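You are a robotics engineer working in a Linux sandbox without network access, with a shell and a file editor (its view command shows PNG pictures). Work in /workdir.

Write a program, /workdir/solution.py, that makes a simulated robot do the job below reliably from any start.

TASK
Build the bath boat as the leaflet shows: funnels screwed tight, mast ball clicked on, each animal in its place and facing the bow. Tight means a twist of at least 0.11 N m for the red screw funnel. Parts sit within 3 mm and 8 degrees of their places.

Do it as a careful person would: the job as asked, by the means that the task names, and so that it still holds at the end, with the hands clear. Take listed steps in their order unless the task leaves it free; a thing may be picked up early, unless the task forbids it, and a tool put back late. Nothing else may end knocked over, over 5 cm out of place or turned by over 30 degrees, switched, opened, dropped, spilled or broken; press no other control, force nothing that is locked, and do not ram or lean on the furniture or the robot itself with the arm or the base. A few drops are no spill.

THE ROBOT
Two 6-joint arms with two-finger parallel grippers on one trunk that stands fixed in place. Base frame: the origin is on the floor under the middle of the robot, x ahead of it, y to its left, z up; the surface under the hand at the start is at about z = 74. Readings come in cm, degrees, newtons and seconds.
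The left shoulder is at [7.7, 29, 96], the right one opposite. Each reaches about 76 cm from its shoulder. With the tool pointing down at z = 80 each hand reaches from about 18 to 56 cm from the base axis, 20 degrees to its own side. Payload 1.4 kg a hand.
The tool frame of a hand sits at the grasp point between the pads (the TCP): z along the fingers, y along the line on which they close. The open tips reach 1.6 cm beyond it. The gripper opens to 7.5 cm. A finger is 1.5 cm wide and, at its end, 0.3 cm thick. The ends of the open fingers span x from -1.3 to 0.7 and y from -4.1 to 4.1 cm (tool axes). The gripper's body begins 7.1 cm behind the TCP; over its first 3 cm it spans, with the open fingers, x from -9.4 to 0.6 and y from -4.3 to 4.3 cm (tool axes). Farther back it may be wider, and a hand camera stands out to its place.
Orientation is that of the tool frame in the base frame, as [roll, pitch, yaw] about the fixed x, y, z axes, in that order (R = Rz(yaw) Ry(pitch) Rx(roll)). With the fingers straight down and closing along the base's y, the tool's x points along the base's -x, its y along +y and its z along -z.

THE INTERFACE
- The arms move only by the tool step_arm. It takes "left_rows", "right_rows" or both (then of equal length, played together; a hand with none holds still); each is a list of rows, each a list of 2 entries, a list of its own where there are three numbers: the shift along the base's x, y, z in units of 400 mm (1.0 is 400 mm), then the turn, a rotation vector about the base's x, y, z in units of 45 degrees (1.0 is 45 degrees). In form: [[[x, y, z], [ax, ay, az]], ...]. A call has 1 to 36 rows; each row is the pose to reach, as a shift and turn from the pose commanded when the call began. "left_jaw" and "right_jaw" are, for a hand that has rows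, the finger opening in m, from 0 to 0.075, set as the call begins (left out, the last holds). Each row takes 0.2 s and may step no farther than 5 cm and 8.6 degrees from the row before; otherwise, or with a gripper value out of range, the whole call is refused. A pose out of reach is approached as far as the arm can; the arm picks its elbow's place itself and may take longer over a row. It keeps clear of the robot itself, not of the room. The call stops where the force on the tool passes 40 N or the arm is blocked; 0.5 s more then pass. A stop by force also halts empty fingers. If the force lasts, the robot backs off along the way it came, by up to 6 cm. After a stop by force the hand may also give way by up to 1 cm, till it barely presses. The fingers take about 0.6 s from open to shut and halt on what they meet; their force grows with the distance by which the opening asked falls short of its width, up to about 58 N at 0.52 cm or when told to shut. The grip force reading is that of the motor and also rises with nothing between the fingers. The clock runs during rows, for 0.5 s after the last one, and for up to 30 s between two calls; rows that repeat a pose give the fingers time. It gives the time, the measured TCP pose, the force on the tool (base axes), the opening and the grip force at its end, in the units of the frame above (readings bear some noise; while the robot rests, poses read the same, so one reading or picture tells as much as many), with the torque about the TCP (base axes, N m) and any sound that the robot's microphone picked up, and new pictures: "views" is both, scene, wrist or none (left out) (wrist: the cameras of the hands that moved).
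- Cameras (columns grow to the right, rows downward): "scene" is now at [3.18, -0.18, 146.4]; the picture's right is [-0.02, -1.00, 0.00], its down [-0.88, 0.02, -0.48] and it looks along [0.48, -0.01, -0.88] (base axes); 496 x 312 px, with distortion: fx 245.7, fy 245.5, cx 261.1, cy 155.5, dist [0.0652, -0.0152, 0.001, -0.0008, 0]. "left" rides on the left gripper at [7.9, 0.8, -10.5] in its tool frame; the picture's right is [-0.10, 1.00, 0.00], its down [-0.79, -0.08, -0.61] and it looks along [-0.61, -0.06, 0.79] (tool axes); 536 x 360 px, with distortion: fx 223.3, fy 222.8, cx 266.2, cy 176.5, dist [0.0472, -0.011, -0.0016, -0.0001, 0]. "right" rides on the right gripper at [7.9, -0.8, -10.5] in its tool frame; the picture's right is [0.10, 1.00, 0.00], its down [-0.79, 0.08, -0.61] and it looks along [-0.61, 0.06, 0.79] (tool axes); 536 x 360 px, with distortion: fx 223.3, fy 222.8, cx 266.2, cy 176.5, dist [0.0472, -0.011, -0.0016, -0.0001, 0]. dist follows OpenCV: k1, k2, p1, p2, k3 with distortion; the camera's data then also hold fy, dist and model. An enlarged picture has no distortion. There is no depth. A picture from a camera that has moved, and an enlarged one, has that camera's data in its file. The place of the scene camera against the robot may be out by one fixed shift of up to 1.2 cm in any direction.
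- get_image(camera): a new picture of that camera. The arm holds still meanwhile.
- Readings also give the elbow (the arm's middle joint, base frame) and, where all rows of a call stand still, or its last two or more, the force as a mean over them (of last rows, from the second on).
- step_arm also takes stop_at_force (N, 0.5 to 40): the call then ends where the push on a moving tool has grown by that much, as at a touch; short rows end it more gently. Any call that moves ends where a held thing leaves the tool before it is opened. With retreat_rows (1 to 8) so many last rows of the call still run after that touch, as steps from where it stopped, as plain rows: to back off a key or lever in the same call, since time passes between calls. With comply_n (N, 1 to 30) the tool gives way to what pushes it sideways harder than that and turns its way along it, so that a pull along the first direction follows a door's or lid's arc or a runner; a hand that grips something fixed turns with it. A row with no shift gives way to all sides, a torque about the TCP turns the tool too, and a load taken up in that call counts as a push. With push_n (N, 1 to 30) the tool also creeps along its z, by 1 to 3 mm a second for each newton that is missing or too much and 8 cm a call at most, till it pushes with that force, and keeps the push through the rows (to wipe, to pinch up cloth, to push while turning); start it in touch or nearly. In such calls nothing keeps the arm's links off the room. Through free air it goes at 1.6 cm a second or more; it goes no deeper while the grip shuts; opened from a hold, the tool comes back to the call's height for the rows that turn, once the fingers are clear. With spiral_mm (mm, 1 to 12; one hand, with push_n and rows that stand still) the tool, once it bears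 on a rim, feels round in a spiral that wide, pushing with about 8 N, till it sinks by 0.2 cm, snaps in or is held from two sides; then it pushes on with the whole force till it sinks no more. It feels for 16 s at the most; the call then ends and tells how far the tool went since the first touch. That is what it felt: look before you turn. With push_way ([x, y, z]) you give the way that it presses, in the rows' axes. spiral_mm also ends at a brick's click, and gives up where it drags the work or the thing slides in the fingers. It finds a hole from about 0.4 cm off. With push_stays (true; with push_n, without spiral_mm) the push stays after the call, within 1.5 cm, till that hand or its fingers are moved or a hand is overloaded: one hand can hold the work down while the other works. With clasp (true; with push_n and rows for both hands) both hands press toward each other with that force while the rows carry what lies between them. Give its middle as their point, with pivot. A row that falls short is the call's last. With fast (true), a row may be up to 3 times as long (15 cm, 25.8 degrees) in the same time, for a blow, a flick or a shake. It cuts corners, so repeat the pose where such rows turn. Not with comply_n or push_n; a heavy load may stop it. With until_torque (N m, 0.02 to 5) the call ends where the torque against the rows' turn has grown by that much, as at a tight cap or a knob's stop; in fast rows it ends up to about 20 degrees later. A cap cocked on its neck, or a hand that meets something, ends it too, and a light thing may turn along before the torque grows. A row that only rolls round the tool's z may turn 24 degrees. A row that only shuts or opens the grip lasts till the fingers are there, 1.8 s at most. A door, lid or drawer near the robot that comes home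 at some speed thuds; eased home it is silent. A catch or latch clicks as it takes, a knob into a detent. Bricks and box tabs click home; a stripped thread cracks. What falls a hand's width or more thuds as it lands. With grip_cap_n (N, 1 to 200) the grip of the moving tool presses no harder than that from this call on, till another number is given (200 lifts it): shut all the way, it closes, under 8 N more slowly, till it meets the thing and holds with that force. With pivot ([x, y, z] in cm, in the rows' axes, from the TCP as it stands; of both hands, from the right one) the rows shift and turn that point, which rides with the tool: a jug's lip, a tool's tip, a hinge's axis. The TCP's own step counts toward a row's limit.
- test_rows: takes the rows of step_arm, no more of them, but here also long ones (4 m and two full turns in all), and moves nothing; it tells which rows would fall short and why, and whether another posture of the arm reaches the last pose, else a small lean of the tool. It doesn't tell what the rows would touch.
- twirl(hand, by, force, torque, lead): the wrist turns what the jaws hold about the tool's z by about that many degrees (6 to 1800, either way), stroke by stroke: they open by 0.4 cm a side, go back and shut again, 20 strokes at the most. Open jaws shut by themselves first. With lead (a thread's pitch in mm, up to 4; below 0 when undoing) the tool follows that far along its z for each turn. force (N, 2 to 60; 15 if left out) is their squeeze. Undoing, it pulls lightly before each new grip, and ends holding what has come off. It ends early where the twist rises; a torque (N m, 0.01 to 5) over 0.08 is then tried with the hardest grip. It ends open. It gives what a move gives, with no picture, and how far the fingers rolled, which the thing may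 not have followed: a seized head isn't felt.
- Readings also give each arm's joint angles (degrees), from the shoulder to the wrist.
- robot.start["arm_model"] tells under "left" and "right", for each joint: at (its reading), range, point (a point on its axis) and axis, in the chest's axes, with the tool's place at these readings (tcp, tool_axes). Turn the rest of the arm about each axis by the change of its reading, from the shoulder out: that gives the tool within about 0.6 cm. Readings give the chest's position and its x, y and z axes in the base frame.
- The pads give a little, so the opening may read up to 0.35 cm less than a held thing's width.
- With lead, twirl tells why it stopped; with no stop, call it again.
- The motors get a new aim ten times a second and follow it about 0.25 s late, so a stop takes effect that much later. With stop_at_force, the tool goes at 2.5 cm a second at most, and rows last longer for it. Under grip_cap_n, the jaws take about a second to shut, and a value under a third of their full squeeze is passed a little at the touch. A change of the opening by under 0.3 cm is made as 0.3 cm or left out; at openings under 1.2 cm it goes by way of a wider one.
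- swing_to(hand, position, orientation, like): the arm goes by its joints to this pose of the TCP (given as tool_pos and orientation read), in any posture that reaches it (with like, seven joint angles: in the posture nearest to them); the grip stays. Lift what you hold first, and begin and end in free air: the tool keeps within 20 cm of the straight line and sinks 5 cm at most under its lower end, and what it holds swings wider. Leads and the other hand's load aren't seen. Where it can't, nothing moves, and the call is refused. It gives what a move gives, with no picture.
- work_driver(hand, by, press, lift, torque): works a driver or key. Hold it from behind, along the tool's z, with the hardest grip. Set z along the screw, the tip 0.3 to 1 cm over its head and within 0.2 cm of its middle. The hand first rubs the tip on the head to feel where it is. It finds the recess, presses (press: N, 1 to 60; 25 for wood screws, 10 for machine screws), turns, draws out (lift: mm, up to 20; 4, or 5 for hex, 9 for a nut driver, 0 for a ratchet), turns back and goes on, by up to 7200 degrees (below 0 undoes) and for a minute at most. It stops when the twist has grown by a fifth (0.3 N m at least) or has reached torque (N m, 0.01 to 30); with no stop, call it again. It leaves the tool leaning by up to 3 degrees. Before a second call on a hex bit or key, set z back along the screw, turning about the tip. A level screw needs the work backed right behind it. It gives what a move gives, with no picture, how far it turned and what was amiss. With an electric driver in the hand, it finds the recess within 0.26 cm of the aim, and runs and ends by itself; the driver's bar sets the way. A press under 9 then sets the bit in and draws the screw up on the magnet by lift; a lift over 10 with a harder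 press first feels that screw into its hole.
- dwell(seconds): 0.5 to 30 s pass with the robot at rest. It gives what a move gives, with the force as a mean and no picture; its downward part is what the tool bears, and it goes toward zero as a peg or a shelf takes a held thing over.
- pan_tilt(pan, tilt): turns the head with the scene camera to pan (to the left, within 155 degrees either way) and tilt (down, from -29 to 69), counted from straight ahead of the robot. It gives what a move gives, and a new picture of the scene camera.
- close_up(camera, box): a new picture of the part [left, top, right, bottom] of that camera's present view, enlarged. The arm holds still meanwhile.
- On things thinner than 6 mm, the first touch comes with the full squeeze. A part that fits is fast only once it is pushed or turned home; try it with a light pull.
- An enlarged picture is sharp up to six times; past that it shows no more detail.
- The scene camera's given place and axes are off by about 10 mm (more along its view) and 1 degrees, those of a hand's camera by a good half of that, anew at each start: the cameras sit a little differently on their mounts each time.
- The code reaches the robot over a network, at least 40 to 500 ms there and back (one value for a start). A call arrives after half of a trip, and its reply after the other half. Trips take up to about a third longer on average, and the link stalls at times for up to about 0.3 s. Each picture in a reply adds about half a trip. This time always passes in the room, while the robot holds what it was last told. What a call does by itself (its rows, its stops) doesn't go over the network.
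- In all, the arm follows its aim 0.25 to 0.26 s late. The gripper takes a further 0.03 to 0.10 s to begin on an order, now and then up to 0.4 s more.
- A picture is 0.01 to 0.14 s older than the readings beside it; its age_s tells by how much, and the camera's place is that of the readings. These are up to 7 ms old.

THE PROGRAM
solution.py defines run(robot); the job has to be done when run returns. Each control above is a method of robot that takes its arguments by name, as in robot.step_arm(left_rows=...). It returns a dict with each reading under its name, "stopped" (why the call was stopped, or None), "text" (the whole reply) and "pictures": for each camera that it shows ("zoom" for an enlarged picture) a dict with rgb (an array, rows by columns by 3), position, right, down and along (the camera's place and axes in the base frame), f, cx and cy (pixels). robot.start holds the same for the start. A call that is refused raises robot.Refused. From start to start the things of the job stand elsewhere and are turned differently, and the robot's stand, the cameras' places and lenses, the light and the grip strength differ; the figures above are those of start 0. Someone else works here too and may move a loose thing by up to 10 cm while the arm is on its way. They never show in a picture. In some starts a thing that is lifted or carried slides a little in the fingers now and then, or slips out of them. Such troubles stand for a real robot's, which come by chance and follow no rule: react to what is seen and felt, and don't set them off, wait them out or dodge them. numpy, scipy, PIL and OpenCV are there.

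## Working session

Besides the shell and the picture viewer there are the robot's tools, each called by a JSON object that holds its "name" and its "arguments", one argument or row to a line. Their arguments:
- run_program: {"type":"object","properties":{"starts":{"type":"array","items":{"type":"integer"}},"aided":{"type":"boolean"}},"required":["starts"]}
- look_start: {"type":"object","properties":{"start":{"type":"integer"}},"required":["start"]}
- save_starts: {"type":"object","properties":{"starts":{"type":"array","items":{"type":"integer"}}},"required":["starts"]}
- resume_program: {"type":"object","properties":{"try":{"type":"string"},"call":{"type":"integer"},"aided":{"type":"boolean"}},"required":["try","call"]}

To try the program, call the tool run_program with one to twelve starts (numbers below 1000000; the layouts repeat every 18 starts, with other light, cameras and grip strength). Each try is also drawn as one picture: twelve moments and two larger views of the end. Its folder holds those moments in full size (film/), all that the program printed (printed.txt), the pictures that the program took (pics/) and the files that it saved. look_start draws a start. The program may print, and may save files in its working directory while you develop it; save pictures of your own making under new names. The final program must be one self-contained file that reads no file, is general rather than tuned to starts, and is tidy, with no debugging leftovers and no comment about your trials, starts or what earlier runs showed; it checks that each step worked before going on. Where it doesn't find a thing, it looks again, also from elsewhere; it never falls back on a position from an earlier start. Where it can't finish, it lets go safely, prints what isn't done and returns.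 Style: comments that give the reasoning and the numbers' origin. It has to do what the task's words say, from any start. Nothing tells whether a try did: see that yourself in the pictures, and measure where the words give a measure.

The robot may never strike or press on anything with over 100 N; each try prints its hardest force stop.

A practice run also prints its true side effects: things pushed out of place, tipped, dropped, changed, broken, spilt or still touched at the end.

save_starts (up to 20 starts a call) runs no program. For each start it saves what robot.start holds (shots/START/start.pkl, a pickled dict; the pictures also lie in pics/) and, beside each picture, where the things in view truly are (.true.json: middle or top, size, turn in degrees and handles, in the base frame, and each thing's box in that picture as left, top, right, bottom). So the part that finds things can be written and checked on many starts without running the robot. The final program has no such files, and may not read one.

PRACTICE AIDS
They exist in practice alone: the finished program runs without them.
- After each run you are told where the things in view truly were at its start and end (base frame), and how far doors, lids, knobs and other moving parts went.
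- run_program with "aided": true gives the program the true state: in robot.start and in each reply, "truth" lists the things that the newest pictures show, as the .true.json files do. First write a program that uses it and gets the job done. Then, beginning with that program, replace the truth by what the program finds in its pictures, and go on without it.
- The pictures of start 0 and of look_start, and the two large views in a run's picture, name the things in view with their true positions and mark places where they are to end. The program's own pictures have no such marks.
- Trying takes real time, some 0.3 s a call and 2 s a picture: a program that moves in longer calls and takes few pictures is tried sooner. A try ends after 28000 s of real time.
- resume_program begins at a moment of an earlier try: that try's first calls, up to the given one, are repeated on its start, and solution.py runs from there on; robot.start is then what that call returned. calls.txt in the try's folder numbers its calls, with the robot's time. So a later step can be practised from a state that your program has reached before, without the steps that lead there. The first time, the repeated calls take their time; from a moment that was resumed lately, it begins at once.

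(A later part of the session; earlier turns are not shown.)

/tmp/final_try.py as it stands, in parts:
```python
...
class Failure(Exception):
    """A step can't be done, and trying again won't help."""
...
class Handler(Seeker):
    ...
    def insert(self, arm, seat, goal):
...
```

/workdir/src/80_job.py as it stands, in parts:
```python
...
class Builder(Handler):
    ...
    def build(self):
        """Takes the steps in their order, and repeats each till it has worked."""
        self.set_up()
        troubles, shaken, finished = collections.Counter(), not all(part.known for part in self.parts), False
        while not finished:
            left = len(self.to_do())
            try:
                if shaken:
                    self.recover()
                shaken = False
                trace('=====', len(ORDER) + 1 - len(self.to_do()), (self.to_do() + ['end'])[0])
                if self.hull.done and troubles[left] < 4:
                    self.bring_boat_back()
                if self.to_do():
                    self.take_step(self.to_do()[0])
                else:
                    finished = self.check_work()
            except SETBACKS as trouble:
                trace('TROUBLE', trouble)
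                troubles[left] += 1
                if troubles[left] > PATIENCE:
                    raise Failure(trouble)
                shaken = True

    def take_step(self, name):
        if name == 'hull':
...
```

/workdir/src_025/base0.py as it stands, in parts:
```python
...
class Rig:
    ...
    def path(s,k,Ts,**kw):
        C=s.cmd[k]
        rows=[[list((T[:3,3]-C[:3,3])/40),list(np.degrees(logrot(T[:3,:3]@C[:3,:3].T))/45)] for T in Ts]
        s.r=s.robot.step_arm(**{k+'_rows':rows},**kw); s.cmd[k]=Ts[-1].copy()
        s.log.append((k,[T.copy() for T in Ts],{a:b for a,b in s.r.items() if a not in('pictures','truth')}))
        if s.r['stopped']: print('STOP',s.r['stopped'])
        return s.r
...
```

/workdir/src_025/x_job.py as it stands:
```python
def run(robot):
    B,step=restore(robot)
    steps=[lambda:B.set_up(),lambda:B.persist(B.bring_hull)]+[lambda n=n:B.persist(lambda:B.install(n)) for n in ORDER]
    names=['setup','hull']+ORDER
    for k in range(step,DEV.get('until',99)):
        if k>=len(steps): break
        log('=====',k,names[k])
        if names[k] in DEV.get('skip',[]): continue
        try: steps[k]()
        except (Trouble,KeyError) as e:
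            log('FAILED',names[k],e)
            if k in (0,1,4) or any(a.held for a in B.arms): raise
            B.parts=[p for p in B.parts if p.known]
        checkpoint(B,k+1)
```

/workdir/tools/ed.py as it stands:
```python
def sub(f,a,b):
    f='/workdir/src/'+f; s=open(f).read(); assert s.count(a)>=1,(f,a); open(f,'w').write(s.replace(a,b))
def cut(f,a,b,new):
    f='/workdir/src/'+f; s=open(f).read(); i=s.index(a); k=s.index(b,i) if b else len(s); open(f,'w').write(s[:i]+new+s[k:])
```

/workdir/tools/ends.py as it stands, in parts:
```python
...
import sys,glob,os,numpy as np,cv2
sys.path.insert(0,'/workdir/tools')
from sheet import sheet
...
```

View /workdir/pics/a.png

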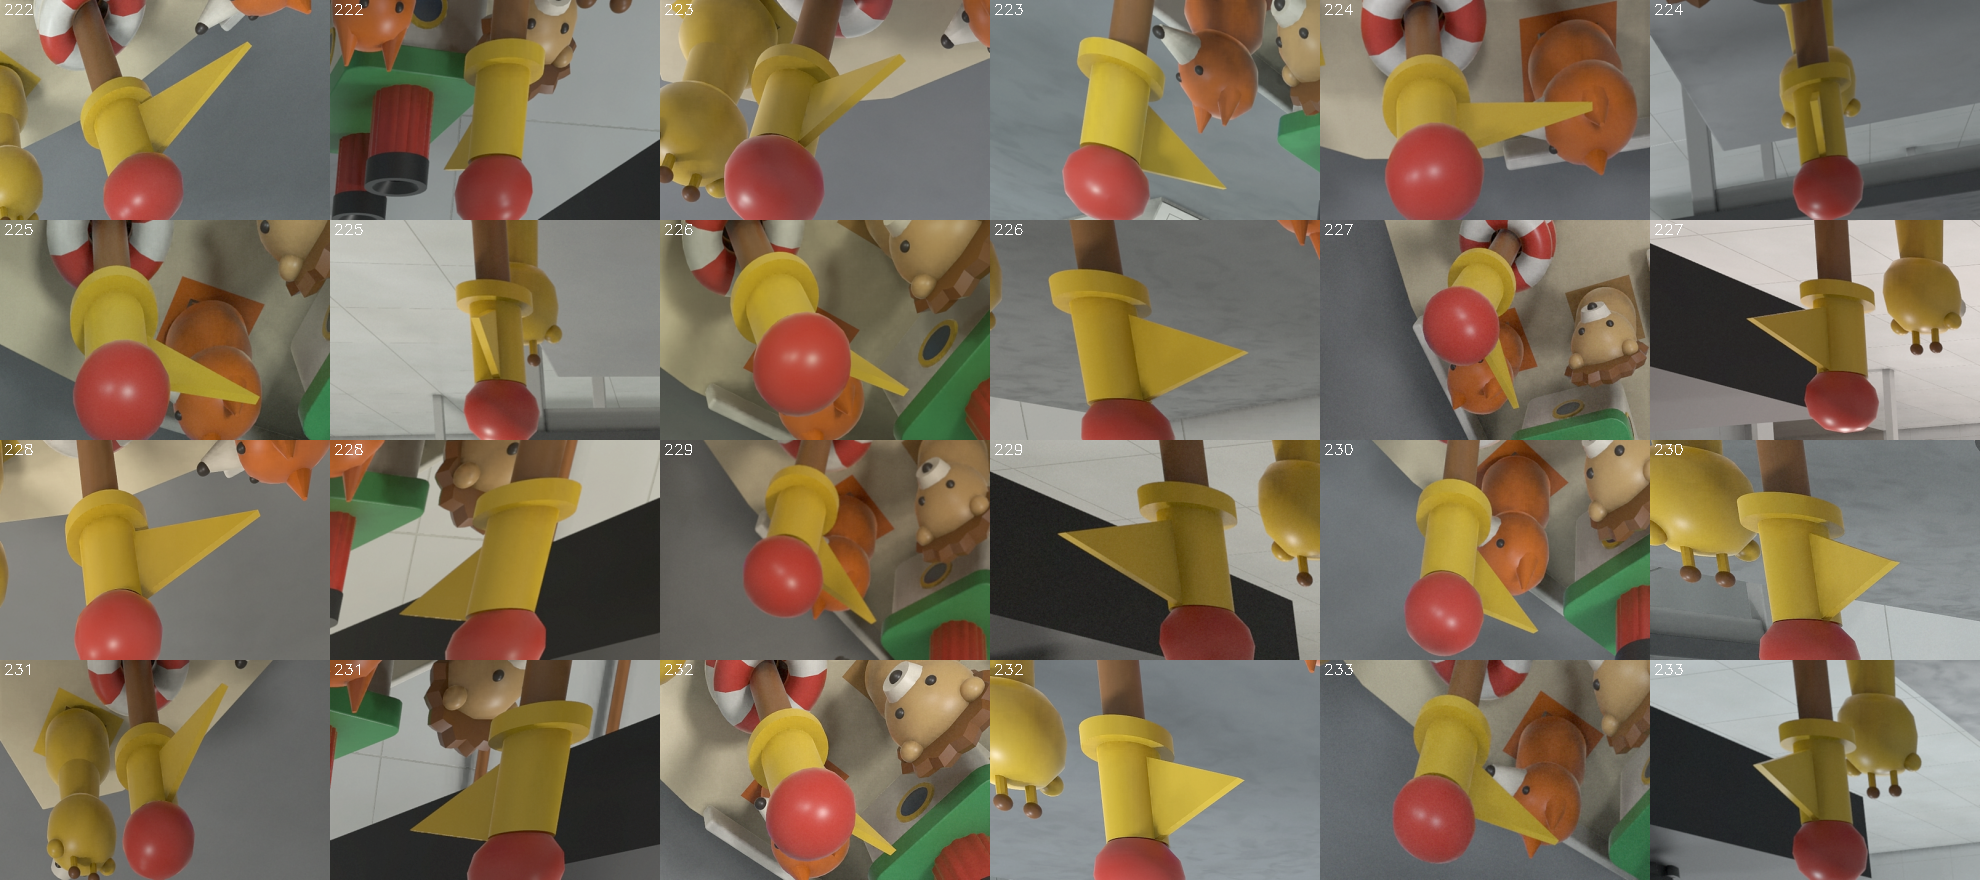

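View /workdir/pics/b.png

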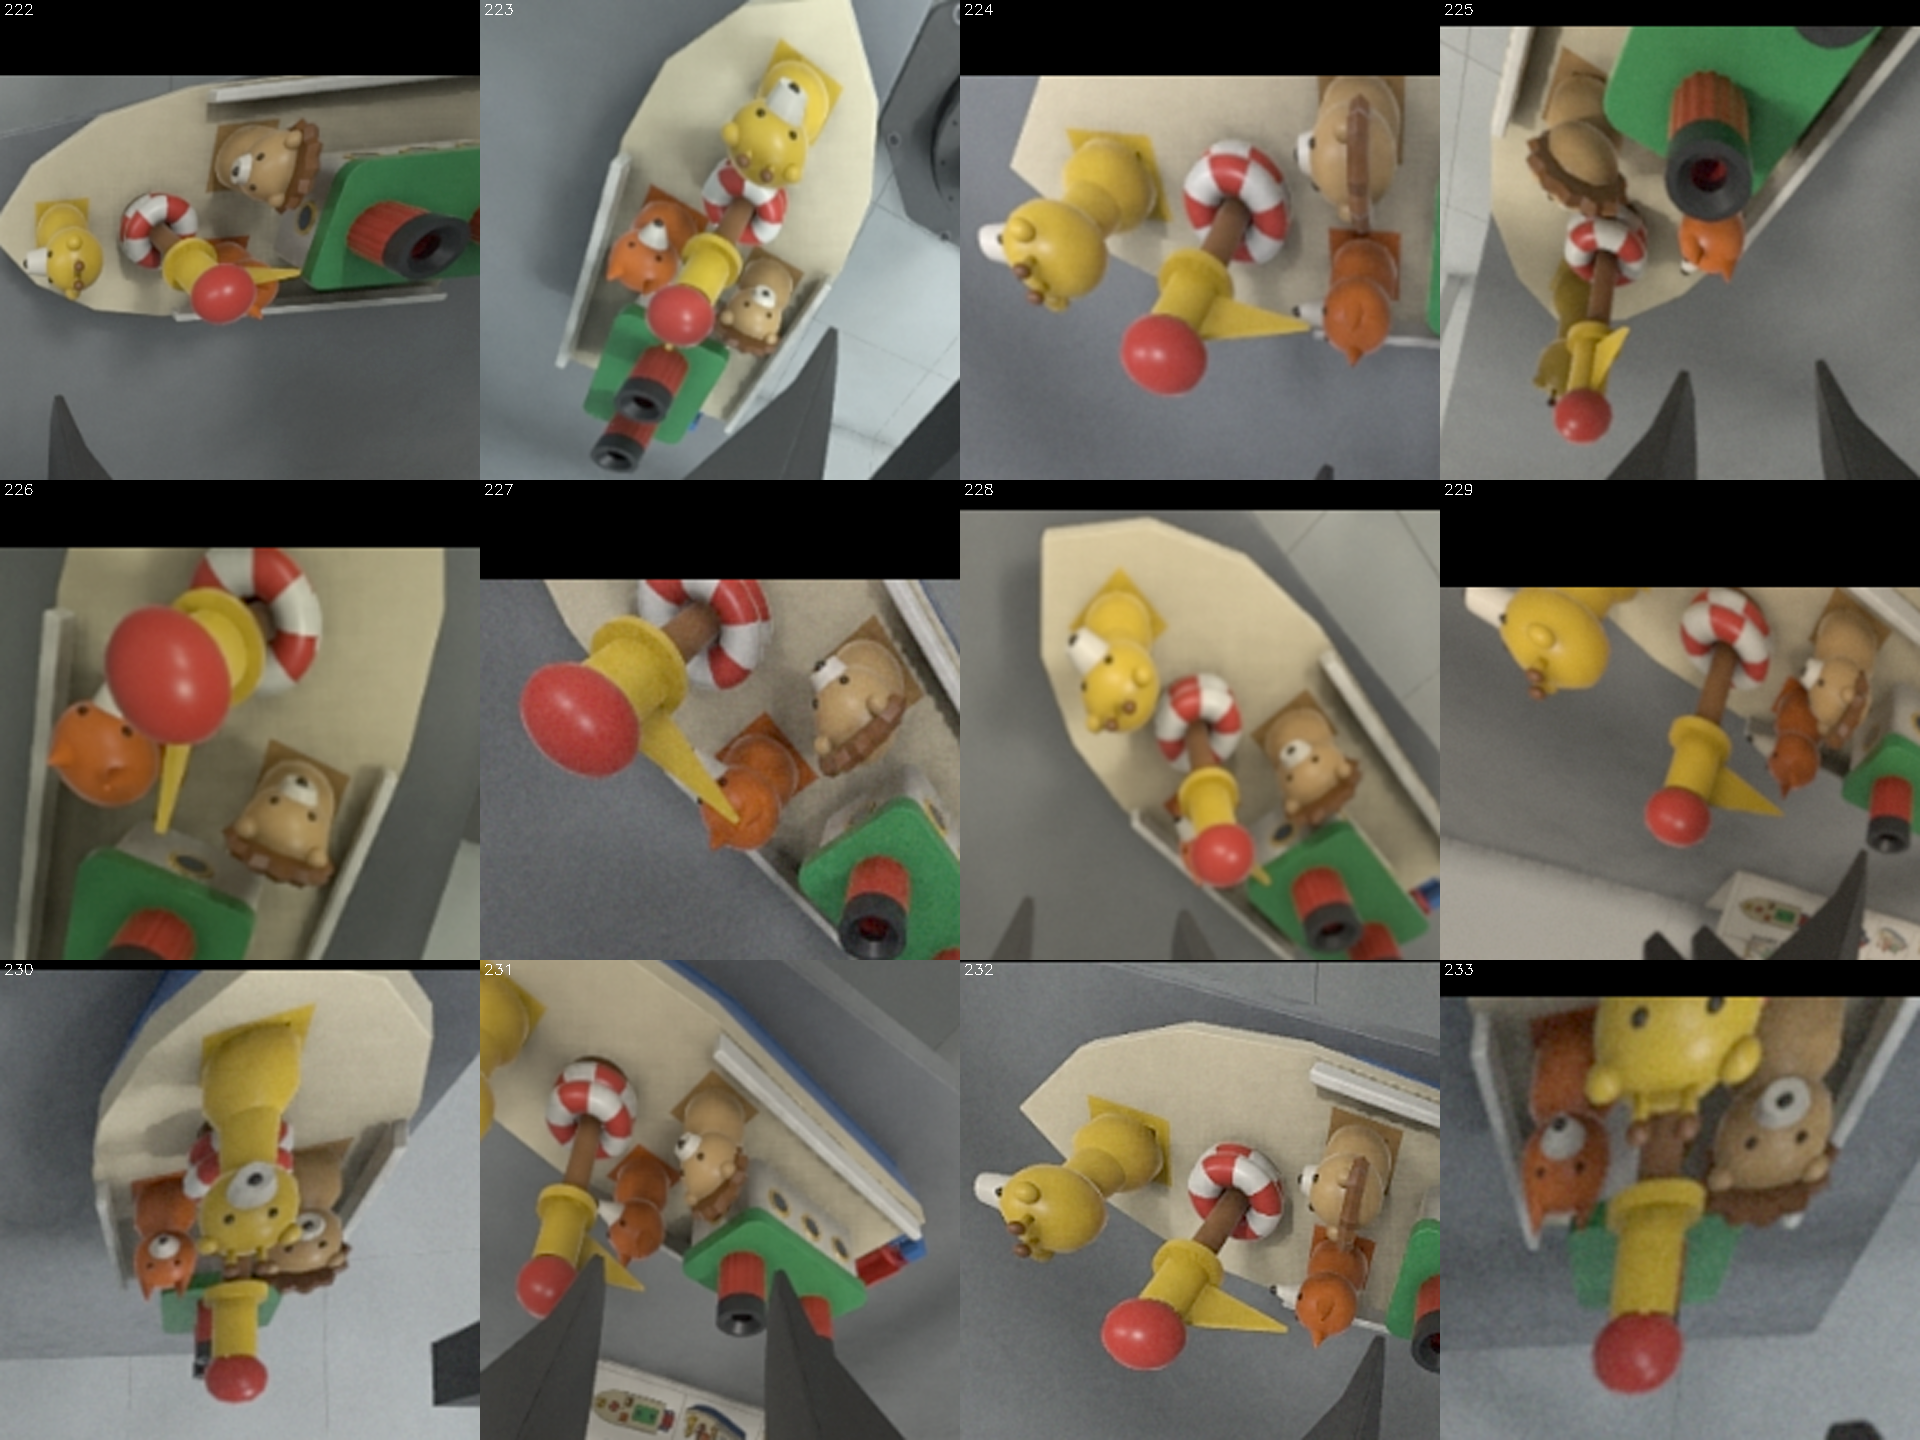

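```bash
cd /workdir; for d in runs/042_start*; do echo $d $(awk '$4=="pan_tilt"{printf "%s@%ds ",$1,$2}' $d/calls.txt); done; awk '{print $4}' runs/042_start22*/calls.txt | sort | uniq -c; cat src/42_eyes.py | sed -n 130,248p
```

```text
runs/042_start222 3@8s
runs/042_start223 3@9s
runs/042_start224 3@9s
runs/042_start225 3@8s
runs/042_start226 3@9s
runs/042_start227 3@8s
runs/042_start228 3@9s
runs/042_start229 3@8s
runs/042_start230 3@8s
runs/042_start231 3@10s
runs/042_start232 3@9s
runs/042_start233 3@8s
   3286 close_up
   2253 get_image
      8 pan_tilt
   5805 step_arm
    picture.frame = Frame(camera)
    index, depth, _, _ = cast(picture, things, picture.pixels(X))
    inside = ((picture.pixels(X) > 0) & (picture.pixels(X) < picture.size)).all(1)
    return inside & ~np.isin(np.arange(len(X)), index[depth < X[index, 2] - 0.3])


class Plan:
    """The table from straight above, put together from pictures; rows run along x."""

    CELL, NEAR, FAR, SIDE = 0.25, 16, 88, 64

    def __init__(self, pictures):
        self.picture = pictures[0]
        x, y = np.meshgrid(np.arange(self.NEAR, self.FAR, self.CELL), np.arange(-self.SIDE, self.SIDE, self.CELL),
                           indexing='ij')
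        self.points = np.stack([x, y, np.full(x.shape, TABLE + 1)], -1)
        self.rgb, self.seen = np.zeros(x.shape + (3,), np.float32), np.zeros(x.shape, bool)
        for picture in pictures:
            pixels = picture.project(self.points)
            inside = ((pixels > 1) & (pixels < picture.size - 2)).all(-1)
            self.rgb[inside] = picture.colours(pixels)[inside]
            self.seen |= inside
        self.table = np.median(self.rgb[self.seen], 0)
        self.features = colour_features(self.rgb)
        change = self.features - colour_features(self.table)
        self.lightness, self.chroma = change[..., 0], np.hypot(change[..., 1], change[..., 2])

    def disc(self, radius):
        return cv2.getStructuringElement(cv2.MORPH_ELLIPSE, (2 * int(radius / self.CELL) + 1,) * 2)

    def cover(self, things):
        """The cells that these things hide, or that no picture shows."""
        mask = np.zeros(self.seen.shape, np.uint8)
        for thing in things:
            pixels = self.picture.project(apply(thing.T, thing.shape.vertices))
            cells = (self.picture.on_plane(pixels, TABLE + 1)[:, 1::-1] - (-self.SIDE, self.NEAR)) / self.CELL
            cv2.fillConvexPoly(mask, cv2.convexHull(np.clip(cells, -5000, 5000).astype(np.int32)), 1)
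        return (cv2.dilate(mask, self.disc(0.5)) > 0) | ~self.seen

    def closed(self, mask, radius):
        return cv2.morphologyEx(mask.astype(np.uint8), cv2.MORPH_CLOSE, self.disc(radius))

    def foreign(self, things):
        """Cells that are plainly not table; darker ones may be shadows."""
        return self.closed(((self.lightness > 0.13) | (self.chroma > 0.08)) & ~self.cover(things), 1)

    def beyond(self, things):
        """The leaflet and the floor: foreign patches far wider than any loose part."""
        return cv2.morphologyEx(self.foreign(things), cv2.MORPH_OPEN, self.disc(7))

    def patches(self, mask, least):
        """Middles and inner radii of the patches whose inner radius is at least that (cm)."""
        depth = cv2.GaussianBlur(cv2.distanceTransform(mask, cv2.DIST_L2, 5) * self.CELL, (0, 0), 4 * least)
        peaks = np.argwhere((depth > least) & (depth == cv2.dilate(depth, self.disc(1))))
        found = []
        for cell in sorted(map(tuple, peaks), key=lambda cell: -depth[cell]):
            if all(length(self.points[cell] - point) > 1.3 * size + 1 for point, size in found):
                found.append((self.points[cell], depth[cell]))
        return found

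    def spots(self, things, kinds):
        """For each patch that none of the things explains, the kinds whose size and colours it has."""
        free = ~self.cover(things)
        coloured = (self.chroma > 0.11) & free
        if min(kind.radius for kind in kinds) > 10:
            searches = [(self.closed(coloured, 1.3), 2.5, kinds)]
        else:
            free &= self.beyond(things) == 0
            plain = np.where(free & ~coloured, self.lightness, 0)
            ground = cv2.medianBlur((plain * 200 + 128).clip(0, 255).astype(np.uint8), 55) / 200 - 0.64
            pale = free & ~coloured & (plain > ground + 0.075) & (ground < 0.08)
            searches = [(self.closed(coloured & free, 0.8), 0.33, [kind for kind in kinds if not kind.grey]),
                        (self.closed(pale, 0.8), 0.5, [kind for kind in kinds if kind.grey])]
        for mask, least, sought in searches:
            for spot, size in self.patches(mask, least):
                near = self.features[np.linalg.norm(self.points - spot, axis=-1) < max(size, 0.8)]
                yield spot, [kind for kind in sought if 0.3 * kind.girth < size < 1.6 * kind.girth + 0.4 and np.mean(
                    np.max([paint_match(near, paint) for paint in kind.paints], 0) > 0.4) > 0.3]

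    def walls(self, things):
        """The leaflet as a row of upright blocks, 30 cm high; floor beside the table is none."""
        mask = self.foreign(things) & cv2.dilate(self.beyond(things), self.disc(5))
        blocks = []
        for first in range(0, mask.shape[1], 12):
            rows = np.flatnonzero(mask[:, first:first + 12].sum(1) > 3)
            if len(rows) and self.points[rows[0], first, 0] > 45:
                x, y = self.points[rows[0], first, :2]
                blocks.append((x + 10, y + 1.5, 1, 0, TABLE + 30, 10.5, 1.5, 0))
        return np.array(blocks, np.float32).reshape(-1, 8)


def survey(eye, parts, scenery):
    """Finds the parts whose places aren't known, the two large ones first. Gives the plan."""
    plan = Plan([eye.zoom([(x, y, TABLE) for x in (Plan.NEAR, Plan.FAR) for y in (-2 * side, side * Plan.SIDE)])
                 for side in (1, -1)])
    for large in (True, False):
        wanted = [part for part in parts if not part.known and (part.kind.radius > 10) == large]
        others = scenery + [part for part in parts if part.known]
        candidates = []
        sample = {part.kind: part for part in wanted}
        for spot, kinds in plan.spots(others, list(sample)) if wanted else []:
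            picture = eye.zoom([spot], 22 if large else 11) if kinds else None
            for kind in kinds:
                part = sample[kind]
                at = picture.on_plane(picture.project(spot), TABLE + kind.bulk)
                part.parent, part.local = None, upright(at[0], at[1], TABLE)
                merit = recognise(picture, part, others, 1.5 + kind.radius / 3)
                merit -= 0.25 * sum(length(part.T[:2, 3] - place) < 3 for place in kind.doubted)
                candidates.append((merit, part.name, part.local, colour_share(picture, part, others)))
        taken = []
        for merit, name, T, share in sorted(candidates, key=lambda candidate: -candidate[0]):
            part = next((part for part in wanted if part.name == name and not part.known), None)
            # The large two can't be mistaken, but fit badly as long as the camera isn't calibrated.
            if part and merit > (0.15 if large else 0.4) and all(
                    length(T[:3, 3] - other.T[:3, 3]) > other.kind.girth + 1 for other in taken):
                part.local, part.known, part.share = T, True, share
                taken.append(part)
        trace('survey', candidates, parts, plan)
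    return plan
```

```bash
cd /workdir; cat src/45_arm.py src/55_bench.py; cat tools/sum.sh tools/go.sh
```

```text
# --------------------------------------------------------------------------
# One arm: where its hand truly is, and how to move it against its friction
# --------------------------------------------------------------------------

class Trouble(Exception):
    """A move didn't go as planned; the step it belongs to looks again and starts over."""


class Failure(Exception):
    """A step can't be done, and trying again won't help."""


class Stopped(Trouble):
    """The robot ended a call early."""


SETBACKS = (Trouble, ValueError)   # a fit that is left without data raises ValueError


class Arm:
    # A sliding joint trails its command by this much (measured in slow back-and-forth moves).
    BAND = np.radians([0.3, 0.58, 0.4, 0.48, 0.53, 0.45])
    # Ways to back up with shoulder, elbow and wrist so that each turns far enough to slide.
    BACKINGS = np.radians(list(itertools.product(np.arange(-3, -0.9, 0.1), np.arange(-3, -0.5, 0.15),
                                                 np.arange(0.8, 5, 0.15))))
    # Sag and friction make a stroke miss by no more than this (cm, rad); beyond it the hand has met something.
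    MOST_BIAS = np.array([0.4, 0.4, 0.7, 0.02, 0.02, 0.02])
    # The joints' stiffness in N m per rad, from how far they give under a push.
    STIFFNESS = np.array([80.0, 80, 80, 10, 10, 10])
    USUAL_GRAVITY = np.array([0, 8, 5.5, 0.2, 0, 0])
    # What calibration finds: six joint offsets, the sag of shoulder and elbow per N m, and the
    # shift (cm) and tilt of the arm's foot. Their usual values, and how far they may be off.
    USUAL_ERRORS = np.radians([0] * 6 + [0.05, 0.05] + [0] * 5)
    ERROR_SPREAD = np.concatenate([np.radians([0.5, 0.5, 0.5, 3, 3, 3, 0.03, 0.04]), (1.2, 0.5, 0.4), (0.01, 0.01)])

    def __init__(self, robot, side):
        start = robot.start
        self.robot, self.side, self.sign = robot, side, 1 if side == 'left' else -1
        self.linkage = Linkage(start['arm_model'][side], np.array(start['chest position']))
        self.errors = self.USUAL_ERRORS.copy()
        self.drift = np.zeros(6)      # what the last look added to the hand's pose, good nearby
        self.drift_at = np.zeros(3)
        self.bias = np.zeros(6)       # added to commands: shift in base axes, turn in tool axes
        self.free_bias = np.zeros(6)  # the same without a load
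        self.hand = Frame(np.eye(4), shape=hand_shape())
        self.fingers = [Frame(np.eye(4), self.hand, shape=finger_shape(s)) for s in (1, -1)]
        self.forearm = Frame(np.eye(4), shape=Shape().prism(circle(4.5, n=8), -3, 28, 'any'))
        self.trail = collections.deque(maxlen=80)   # the latest commands
        self.cornered = False         # the robot has held the arm back from itself
        self.shunned = []             # postures in which the present step has gone wrong
        self.fumbles = 0              # how often the held part has failed to find its place
        self.held = self.load_doubt = self.load_support = self.load_width = self.taken_at = None
        self.take_readings(start)
        self.aim, self.target = self.linkage.forward(self.q), self.q.copy()
        self.nominal_mount = inverse(self.aim) @ camera_pose(start['pictures'][side])
        self.camera = Frame(self.nominal_mount, self.hand)

    # ---- the hand's true pose ----

    def error_terms(self, q):
        """How the offsets and the sag tell on the six joints."""
        load = self.linkage.gravity(q) - self.USUAL_GRAVITY
        return np.column_stack([np.eye(6), np.diag(load)[:, 1:3]])

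    def footing(self):
        base = self.linkage.base
        return pose(base + self.errors[8:11], rotation((*self.errors[11:], 0))) @ pose(-base)

    def modelled(self, q):
        return self.footing() @ self.linkage.forward(q + self.error_terms(q) @ self.errors[:8])

    def jacobian(self, q, point=None):
        """The linkage's, for the true arm and a true point."""
        return self.linkage.jacobian(q + self.errors[:6], point if point is None else point - self.errors[8:11])

    def error_jacobian(self, q, point):
        """How each calibrated error moves a point that rides with the hand."""
        tilts = np.vstack([np.cross(np.eye(3)[:2], point - self.linkage.base).T, np.eye(3)[:, :2]])
        return np.column_stack([self.jacobian(q, point) @ self.error_terms(q), np.eye(6)[:, :3], tilts])

    def posture(self, T):
        """Joint readings at which the hand truly is at T."""
        near = length(T[:3, 3] - self.drift_at) < 14
        q = self.linkage.backward(inverse(self.footing()) @ (nudged(T, -self.drift) if near else T))
        return q - self.error_terms(q) @ self.errors[:8]

    def postures(self, poses):
        """The same for many poses, without the small terms."""
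        return self.linkage.backward(inverse(self.footing()) @ poses) - self.errors[:6]

    def take_readings(self, reply):
        roll, pitch, yaw = reply[self.side + '_orientation']
        self.q = self.linkage.backward(
            pose(reply[self.side + '_tool_pos'], about('z', yaw) @ about('y', pitch) @ about('x', roll)))
        self.opening = reply[self.side + '_grip_width']
        self.twist = reply[self.side + '_wrist_torque'][2]
        self.update_frames()

    def update_frames(self):
        T = self.modelled(self.q)
        if length(T[:3, 3] - self.drift_at) > 14:
            self.drift = np.zeros(6)
        self.hand.local = nudged(T, self.drift)
        for finger, side in zip(self.fingers, (1, -1)):
            finger.local = pose((0, side * self.opening / 2, 0))
        elbow = self.linkage.joints(self.q)[1]
        self.forearm.local = pose(elbow, turns(2, self.q[0]) @ turns(1, self.q[1] + self.q[2]))

    def keep_drift(self):
        """Remember where a fit has put the hand."""
        drift = difference(self.hand.local, self.modelled(self.q))
        if length(drift - self.drift) > 1e-6:
            self.drift, self.drift_at = drift, self.hand.local[:3, 3].copy()

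    # ---- motion ----

    def send(self, commands, **options):
        """Play joint commands, one a row."""
        poses = [self.aim]
        self.trail.extend(commands)
        for T in self.linkage.forward(np.array(commands)):
            q = self.linkage.backward(pose(T[:3, 3] + self.bias[:3], T[:3, :3] @ rotation(self.bias[3:])))
            T = self.linkage.forward(np.clip(q, Linkage.LOW - 0.05, Linkage.HIGH + 0.05))
            last, d = poses[-1], difference(T, poses[-1])
            n = int(max(length(d[:3]) / 4.8, math.degrees(length(d[3:])) / 8.3)) + 1   # a row's limits
            poses += [between(last, T, (k + 1) / n) for k in range(n)]
        poses = poses[1:]
        while poses:
            moves = [difference(T, self.aim) for T in poses[:36]]
            moves = list(itertools.takewhile(lambda d: length(d[3:]) < 2.8, moves))
            rows = [[list(d[:3] / 40), list(np.degrees(d[3:]) / 45)] for d in moves]
            try:
                reply = self.robot.step_arm(**{self.side + '_rows': rows}, **options)
            except self.robot.Refused as refusal:
                self.settle()
                raise Trouble(f'a move was refused ({refusal})')
            self.aim, poses = poses[len(rows) - 1], poses[len(rows):]
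            self.take_readings(reply)
            self.cornered = any('out of reach' in key for key in reply)
            if reply['stopped'] or self.cornered:
                self.aim = self.linkage.forward(self.q)   # after a stop, the robot's own aim is about there
                self.settle()
                raise Stopped(f"the {self.side} arm stopped short ({reply['stopped'] or 'out of reach'})")
        return reply

    def back_off(self):
        """3 cm back along the last rows. At the edge of what the robot allows, any other way may fall short too."""
        way = np.array(self.trail)
        gaps = np.linalg.norm(self.linkage.forward(way)[:, :3, 3] - self.aim[:3, 3], axis=1)
        clear = np.flatnonzero(gaps[:gaps.argmin()] > 3)
        self.shunned.append(way[-1])
        if len(clear):
            self.follow([way[clear[-1]]] * 2)

    def bearing(self, force):
        """What the joints' commands need on top for the TCP to bear straight down with that
        force (N). Simply aiming below the work would also push it sideways."""
        return -force / 100 * self.jacobian(self.q)[2] / self.STIFFNESS

    def follow(self, postures, force=0.0, **options):
        """Go through postures, each joint led by its friction band while it has to move."""
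        postures = np.array(postures)
        steps = np.diff(np.vstack([self.target, postures]), axis=0)
        moving = np.abs(steps).sum(0) > math.radians(0.2)
        reply = self.send(postures + np.sign(steps) * moving * self.BAND + self.bearing(force), **options)
        self.target = postures[-1]
        return reply

    def travel(self, corners, pace=3.0, **options):
        """Go by the joints through these postures, easing in and out, at pace cm a row at most."""
        corners = np.array([self.target] + list(corners))
        places = self.linkage.forward(corners)[:, :3, 3]
        spans = np.maximum(np.linalg.norm(np.diff(places, axis=0), axis=1) / pace,
                           np.degrees(np.abs(np.diff(corners, axis=0))).max(1) / (2 * pace)) + 1e-6
        marks = np.concatenate([[0], np.cumsum(spans)])
        t = np.arange(1, int(marks[-1]) + 5)
        speed = np.minimum(1, np.minimum(t, t[::-1]) / 4)
        at = np.cumsum(speed) / speed.sum() * marks[-1]
        self.follow(np.column_stack([np.interp(at, marks, column) for column in corners.T]), **options)

    def slide(self, T, pace=0.6, **options):
        """A straight line to the true pose T, at pace cm a row."""
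        A, B = self.linkage.forward(self.target), self.linkage.forward(self.posture(T))
        d = difference(B, A)
        n = int(max(length(d[:3]), math.degrees(length(d[3:])) / 4) / pace) + 2
        self.follow([self.linkage.backward(between(A, B, (k + 1) / n)) for k in range(n)], **options)

    def stroke(self, T, rise=1.2, free=True, tip=None):
        """Arrive exactly. From rest the joints break loose by half a degree at a time, but a
        short brisk stroke in which every joint slides ends within about 0.4 mm each time. So
        the hand backs up by rise and comes down again, while azimuth and wrist move against
        each other so that the tip keeps to its line. In free air the miss is learnt."""
        q = self.posture(T)
        J = turns(2, -q[0]) @ self.jacobian(q, tip)[:3]   # outward, sideways and upward
        out, _, up = J[:, 1:4] @ self.BACKINGS.T
        back = np.radians([0.45, 0, 0, 0, 0, 1])
        back[1:4] = self.BACKINGS[np.argmin((out / 0.05) ** 2 + ((up - rise) / 0.15) ** 2
                                            + (self.BACKINGS.sum(1) / 0.03) ** 2)]
        back[4] = np.clip(-(J[1] @ back) / J[1, 4], -0.03, 0.03)
        lead = np.sign(back) * self.BAND
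        top = q + back
        self.send([(self.target + top) / 2 + lead, top + lead, top + lead]
                  + [q + back * share - lead for share in (0.8, 0.6, 0.4, 0.2, 0)])
        self.target = q
        miss = difference(self.linkage.forward(q), self.linkage.forward(self.q))
        trace('stroke', self, miss, np.degrees(self.q - q).round(1), np.degrees(back).round(1))
        if free:
            gain = np.where(np.abs(miss) > [0.15] * 3 + [0.01] * 3, 0.9, 0.5)
            miss *= gain
            self.bias = np.clip(self.bias + np.concatenate([miss[:3], miss[3:] @ self.hand.T[:3, :3]]),
                                -self.MOST_BIAS, self.MOST_BIAS)

    def bear(self, forces):
        """Bears down where the hand stands, with one force a row."""
        return self.send([self.target + self.bearing(force) for force in forces])

    def settle(self):
        """Take the place where the arm stands as its target, so that it no longer presses."""
        self.target = self.q.copy()

    def set_jaws(self, opening, rows=4, **options):
        """Open or shut (cm) without moving; the joints' commands go to the middle of their bands."""
        options[self.side + '_jaw'] = float(np.clip(opening, 0, 7.5)) / 100
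        return self.send([self.target] * rows, **options)
# --------------------------------------------------------------------------
# The workplace: arms, cameras and parts, and how they are measured against each other
# --------------------------------------------------------------------------

PLAY = np.radians([0.12, 0.08, 0.08, 0.12, 0.15, 0.15])   # of each joint, left over after calibration


class Bench:
    def __init__(self, robot):
        self.robot = robot
        self.arms = [Arm(robot, 'left'), Arm(robot, 'right')]
        for arm in self.arms:
            arm.eye = Eye(robot, arm.side, arm.camera, robot.start['pictures'][arm.side])
        self.kinds = all_kinds()
        self.parts = [Part(name, self.kinds[name]) for name in list(self.kinds) + ['funnel', 'buoy']]
        self.hull, self.deck = self.parts[:2]
        self.walls = np.zeros((0, 8), np.float32)
        self.head = self.first_seen = self.site = None
        self.boat_moved = False
        self.observer = None   # the free arm, while its camera watches the other at work
        self.random = np.random.default_rng(0)   # for sampling poses; a second attempt gets new ones
        self.front = None   # the table reaches at least this near, since parts stood there

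    def other(self, arm):
        return self.arms[arm is self.arms[0]]

    def arm_things(self):
        return [thing for arm in self.arms for thing in [arm.hand, arm.forearm] + arm.fingers]

    def scenery(self):
        return self.arm_things() + [part for part in self.parts if part.known]

    def columns(self, arm, without=(), other_arm=True, berth=BERTH):
        """Everything that is in this arm's way."""
        parts = [part for part in self.parts if part.known and part is not arm.held and part not in without]
        return np.vstack([ROBOT_COLUMNS, self.walls] + [part_columns(part) for part in parts]
                         + ([arm_columns(self.other(arm), [self.other(arm).q], berth)] if other_arm else []))

    def room(self, arm, columns):
        return clearance(*arm_spheres(arm, arm.target[None], arm.opening, arm.held), columns)[0]

    def go(self, arm, q, wanted=2.5):
        if np.abs(q - arm.target).max() < 1e-3:
            return
        for berth in (BERTH, 0):   # arms that are close already can't keep the full berth
            room, corners = route(arm, q, self.columns(arm, berth=berth), wanted)
            if room > 0.4:
                self.observer = None
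                return arm.travel(corners, 2.2 if arm.held else 3.2)
        raise Trouble(f'the {arm.side} arm has no clear way')

    def park(self, arm):
        """Beside the table's near corner, where the arm hides nothing."""
        other = self.other(arm)
        if self.room(arm, arm_columns(other, [other.q])) < 1.5:   # first straight away from the other arm
            self.go(arm, arm.target + (0.15 * arm.sign, 0, 0, 0, 0, 0))
        self.go(arm, arm.linkage.backward(hand_pose((22, 46 * arm.sign, 98), 45 * arm.sign, 15)))

    def hand_doubt(self, arm, scale=1.0):
        J = arm.jacobian(arm.q) * PLAY
        return scale ** 2 * (J @ J.T + spread(0.03, 0.05))

    def survey(self):
        """Look over the table with the head's camera for all parts whose places aren't known."""
        self.walls = survey(self.head, self.parts, self.arm_things()).walls(self.scenery())

    # ---- calibration ----

    def set_up(self):
        """The hands are centimetres from where they are read, and the cameras sit askew. All of
        that is measured first, with the deck and the hull as landmarks."""
        for tilt in (55, 52, 58, 55):
            try:
                self.first_look(tilt)
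                return self.calibrate()
            except SETBACKS as trouble:
                trace('TROUBLE', trouble)
                reason = trouble
        raise Failure(reason)

    def first_look(self, tilt):
        for arm in self.arms:
            self.park(arm)
        for part in self.parts:
            part.known = False
        data = self.robot.pan_tilt(pan=0, tilt=tilt)['pictures']['scene']
        self.head = Eye(self.robot, 'scene', Frame(camera_pose(data)), data)
        landmarks = [self.deck, self.hull]
        survey(self.head, landmarks, self.arm_things())
        if not (self.hull.known and self.deck.known):
            raise Trouble("the hull or the deck isn't to be seen")
        # The deck's size and shape tell the camera's height and tilt; only then does the hull fit well.
        picture = self.head.zoom(np.vstack([part.points() for part in landmarks]), 3)
        for things in (landmarks[:1], landmarks):
            doubts = {self.head.frame: spread((0.01, 0.01, 1.5), (1, 1, 0.01)), **dict.fromkeys(things, on_table(3, 4))}
            Fit(doubts, [([picture], things, self.scenery())], (1.4, 0.7, 0.3), 300)
            recognise(picture, self.hull, self.scenery(), 4, 10)
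        self.first_seen = [part.local for part in landmarks]
        self.survey()

    def calibrate(self):
        sightings = []
        for arm in self.arms:
            for number, q in enumerate(self.viewpoints(arm)):
                self.go(arm, q, 4)
                arm.stroke(arm.modelled(q))
                if number == 0:
                    self.find_mount(arm)
                sightings += self.sight_landmarks(arm, first=not any(s[0] is arm for s in sightings))
                self.adjust(sightings)
            self.park(arm)
        if min(sum(s[0] is arm for s in sightings) for arm in self.arms) < 3:
            raise Trouble("a hand's camera didn't recognise the deck")
        self.align_head()
        for part in self.parts[2:]:   # the calibrated camera tells the small parts apart far better
            part.known = False
        self.survey()
        self.front = min(part.points()[:, 0].min() for part in self.parts if part.known and not part.kind.grey)

    def viewpoints(self, arm, count=7):
        """Postures, as unlike as may be, with the deck or the hull in the part of the picture
        that the fingers leave free."""
        random, columns = self.random, self.columns(arm)
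        found = []
        for number in range(1500):
            landmark = self.deck if number % 3 else self.hull
            camera = hand_pose((0, 0, 0), arm.sign * random.uniform(-140, 50), random.uniform(-5, 45)) \
                @ pose(R=about('x', random.uniform(-15, 15))) @ arm.nominal_mount
            sight = camera[:3, :3] @ unit(np.array([0, -0.27, 1]))
            camera[:3, 3] = apply(landmark.T, landmark.kind.middle) - sight * random.uniform(22, 30)
            q = arm.linkage.backward(camera @ inverse(arm.nominal_mount))
            if arm.linkage.margin(q) > 6 and q[2] > 0.45 and sight[2] < -0.7:
                found.append((q, landmark is self.deck))
        q = np.array([entry[0] for entry in found])
        middles, radii = arm_spheres(arm, q, 7.5)
        clear = (clearance(middles, radii, columns, 6) > 5) & (over_table(middles, radii) > 9)
        of_deck = np.array([entry[1] for entry in found])[clear]
        q = q[clear]
        weights = np.array([2, 2, 1.5, 0.7, 0.7, 0.5])
        chosen = [q[of_deck][np.argmin(np.abs(q[of_deck] - np.median(q[of_deck], 0)) @ weights)]]
        while len(chosen) < count:
            chosen.append(q[np.argmax(np.min([np.linalg.norm((q - c) * weights, axis=1) for c in chosen], 0))])
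        return chosen[:1] + sorted(chosen[1:], key=lambda posture: posture[5])

    def find_mount(self, arm):
        """Where the camera sits on the hand, from the outlines of the hand's own fingers."""
        views = []
        for opening in (2.0, 7.5):
            arm.set_jaws(opening, 5)
            fingers = [Frame(finger.local, shape=finger.shape) for finger in arm.fingers]
            views.append((arm.eye.whole(), arm.eye.zoom([apply(arm.hand.T, (-1, y, 0)) for y in (-5, 5)]), fingers))
        body = Frame(np.eye(4), shape=arm.hand.shape)
        mount = Frame(arm.nominal_mount)
        for whole, close, _ in views:
            whole.frame = close.frame = mount
        best = None
        for start in (0, -0.6, 0.6):   # along the fingers the fit has false minima
            mount.local = shifted(arm.nominal_mount, (0, 0, start))
            Fit({mount: spread(0.6, 0.01)}, [(view[:1], view[2], [body]) for view in views], (1.3, 1, 0.7, 0.45, 0.3))
            fit = Fit({mount: spread(0.3, 0.3)}, [(view[:2], view[2], [body]) for view in views], (0.2, 0.1, 0.05))
            support = np.mean([fit.support(finger)[0] for view in views for finger in view[2]])
            trace('mount', arm, fit, mount, support)
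            if best is None or support > best[0]:
                best = support, mount.local
        arm.camera.local = best[1]

    def sight_landmarks(self, arm, first):
        """The deck's and the hull's poses in the hand's axes, with their doubts."""
        picture, scenery, landmarks = arm.eye.whole(), self.scenery(), [self.deck, self.hull]
        if first:
            truth = self.deck.local
            results = seek(picture, self.deck, scenery, 6, range(-12, 13, 3), 0.25)
            if not results:
                return []
            arm.hand.local = truth @ inverse(results[0][1]) @ arm.hand.local
            Fit({arm.hand: spread(1, 4)}, [([picture], landmarks[:1], scenery)], (2.6, 1.8, 1.1, 0.7))
        else:
            Fit({arm.hand: self.hand_doubt(arm, 4)}, [([picture], landmarks, scenery)], (1.6, 0.9))
        seen = []
        for landmark in landmarks:
            probe, others = Frame(landmark.T, shape=landmark.shape), [it for it in scenery if it is not landmark]
            fit = Fit({probe: spread(1, 3)}, [([picture], [probe], others)], (0.9, 0.45, 0.2), 400)
            support, count = fit.support(probe)
            trace('landmark', arm, fit, landmark, support, count)
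            if support > 0.55 and count > 120:
                seen.append((landmark, inverse(arm.hand.T) @ probe.T, fit.doubt(probe) * 2 + spread(0.01, 0.03)))
        return [(arm, arm.q, seen)] if seen else []

    def adjust(self, sightings):
        """Least squares for both arms' errors and the places of the two landmarks."""
        landmarks, flat, m = [self.deck, self.hull], [0, 1, 5], len(Arm.ERROR_SPREAD)
        prior = np.concatenate([Arm.ERROR_SPREAD] * 2 + [(1.2, 1.2, 0.015)] * 2)
        for _ in range(4):
            now = np.concatenate([arm.errors - Arm.USUAL_ERRORS for arm in self.arms]
                                 + [difference(a.local, b)[flat] for a, b in zip(landmarks, self.first_seen)])
            H, g, misses = np.diag(prior ** -2.0), -now / prior ** 2, []
            for arm, q, seen in sightings:
                hand, n = arm.modelled(q), 6 * len(seen)
                r, J, C = np.zeros(n), np.zeros((n, len(prior))), np.zeros((n, n))
                columns = m * self.arms.index(arm) + np.arange(m)
                for k, (landmark, relative, doubt) in enumerate(seen):
                    rows, T = slice(6 * k, 6 * k + 6), hand @ relative
                    r[rows], C[rows, rows] = difference(landmark.T, T), doubt
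                    J[rows, columns] = arm.error_jacobian(q, T[:3, 3])
                    J[rows, 2 * m + 3 * landmarks.index(landmark) + np.arange(3)] = -np.eye(6)[:, flat]
                play = J[:, columns[:6]] * PLAY
                W = np.linalg.inv(C + play @ play.T)
                misses.append(r @ W @ r / n)
                W /= 1 + misses[-1] / 4   # a bad sighting counts less
                H, g = H + J.T @ W @ J, g + J.T @ W @ r
            step = np.linalg.solve(H, g)
            for arm, change in zip(self.arms, step[:2 * m].reshape(2, m)):
                arm.errors = arm.errors + change
            for landmark, change in zip(landmarks, step[2 * m:].reshape(2, 3)):
                landmark.local = nudged(landmark.local, np.eye(6)[:, flat] @ change)
        for arm in self.arms:
            arm.update_frames()
        trace('adjust', self, misses)

    def align_head(self):
        """Fits the head's camera to the landmarks."""
        camera, landmarks = self.head.frame, [self.deck, self.hull]
        camera.local = self.deck.local @ inverse(self.first_seen[0]) @ camera.local
        picture = self.head.zoom(np.vstack([part.points() for part in landmarks]), 2)
        fit = Fit({camera: spread(1, 1)}, [([picture], landmarks, self.scenery())], (1.4, 0.7, 0.3, 0.2), 500)
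        trace('head', self, fit, camera.local)
        if min(fit.support(landmark)[0] for landmark in landmarks) < 0.4:
            raise Trouble('the deck or the hull has been moved')
#!/bin/bash
# sum.sh RUN : one-line-per-step summary of all starts of a run
for d in /workdir/runs/$1_*; do echo "## $d"; python - $d <<'P'
import sys,re
L=open(sys.argv[1]+'/log.txt').read().split('\n'); out=[]; cur=None
for l in L:
    w=l.split()
    if '=====' in l: cur=[' '.join(w[4:]),0,0,[]]; out.append(cur)
    elif cur is None: continue
    elif len(w)>2 and w[2]=='try': cur[1]+=1
    elif len(w)>2 and w[2]=='stopover': cur[2]+=1
    elif 'TROUBLE' in l or 'FAILED' in l and 0 or 'Error' in l or 'REPLY' in l: cur[3].append('@'+w[0]+' '+' '.join(w[3:] if 'Error' not in l else w)[:90])
print('; '.join('%s%s%s%s'%(n,' t%d'%t if t>1 else '',' s%d'%s if s else '',' '+str(e) if e else '') for n,t,s,e in out if t>1 or s or e), '| last:',out[-1][0] if out else '',L[-2] if len(L)>1 else '')
P
done
#!/bin/bash
# go.sh 'json' : write dev.json and build the dev program
cd /workdir; echo "$1" > dev.json; python tools/build.py ${2:-src/x_job.py} src/dev.py; python -m pyflakes solution.py 2>/dev/null | grep -v "imported but unused\|redefinition" | head; python -c "import ast;ast.parse(open('solution.py').read())"
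```

```bash
cd /workdir/tools; cat > /tmp/e.py <<'EOF'
import sys; sys.path.insert(0,'/workdir/tools')
from ed import *
sub('80_job.py',"""                    raise Failure(trouble)
                shaken = True
""","""                    raise Failure(trouble)
                print(f'Looking and trying again, since {trouble}.')
                shaken = True
""")
EOF
python /tmp/e.py; cd ..; tools/go.sh '{}'; cat src/x_job.py
```

```text
CUR=[None]
_awk=awkwardness; OFF=[np.eye(4)]
def awkwardness(s): return _awk(OFF[0]@s)
def exercise(B,n):
    if n in DEV.get('tow',[]):
        back=B.bring_boat_back; todo=[3,5,7,10,14,19]
        def f():
            if len(ORDER)+1-len(B.to_do()) in todo:
                todo.pop(0); B.site=upright(38,3,74,-102) if len(todo)%2 else upright(34,-3,74,-90); OFF[0]=upright(34,-3,74,-90)@inverse(B.site); log('EXERCISE tow')
            back()
        B.bring_boat_back=f
    if n in DEV.get('trim',[]):
        seat=B.seat
        def g(p):
            s=seat(p)
            if p.name=='pennant' and not p.done: s.local=s.local@upright(0,0,0,(12,-25)[n%2])
            return s
        B.seat=g
    if n in DEV.get('rescrew',[]):
        fh=B.funnel_height; cnt=[0]
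        def h(*a):
            cnt[0]+=1; r=fh(*a)
            return (r[0],0.0) if cnt[0] in ((2,3,4,23,24,25) if n%2 else (10,11,12,17,18,19)) else r
        B.funnel_height=h
def run(robot):
    B,step=restore(robot); CUR[0]=B
    ORDER[:]=[n for n in ORDER if n not in DEV.get('skip',[])]
    exercise(B,int(os.getcwd().split('start')[-1].split('_')[0]))
    if step: B.set_up=lambda:None
    else: log('=====',0,'setup')
    try:
        B.build(); log('BUILT'); print('BUILT')
    except (Failure,Trouble) as e:
        log('FAILED',e); print('FAILED',B.to_do()[:1],e)
        if 'until' not in str(e): B.give_up()
```

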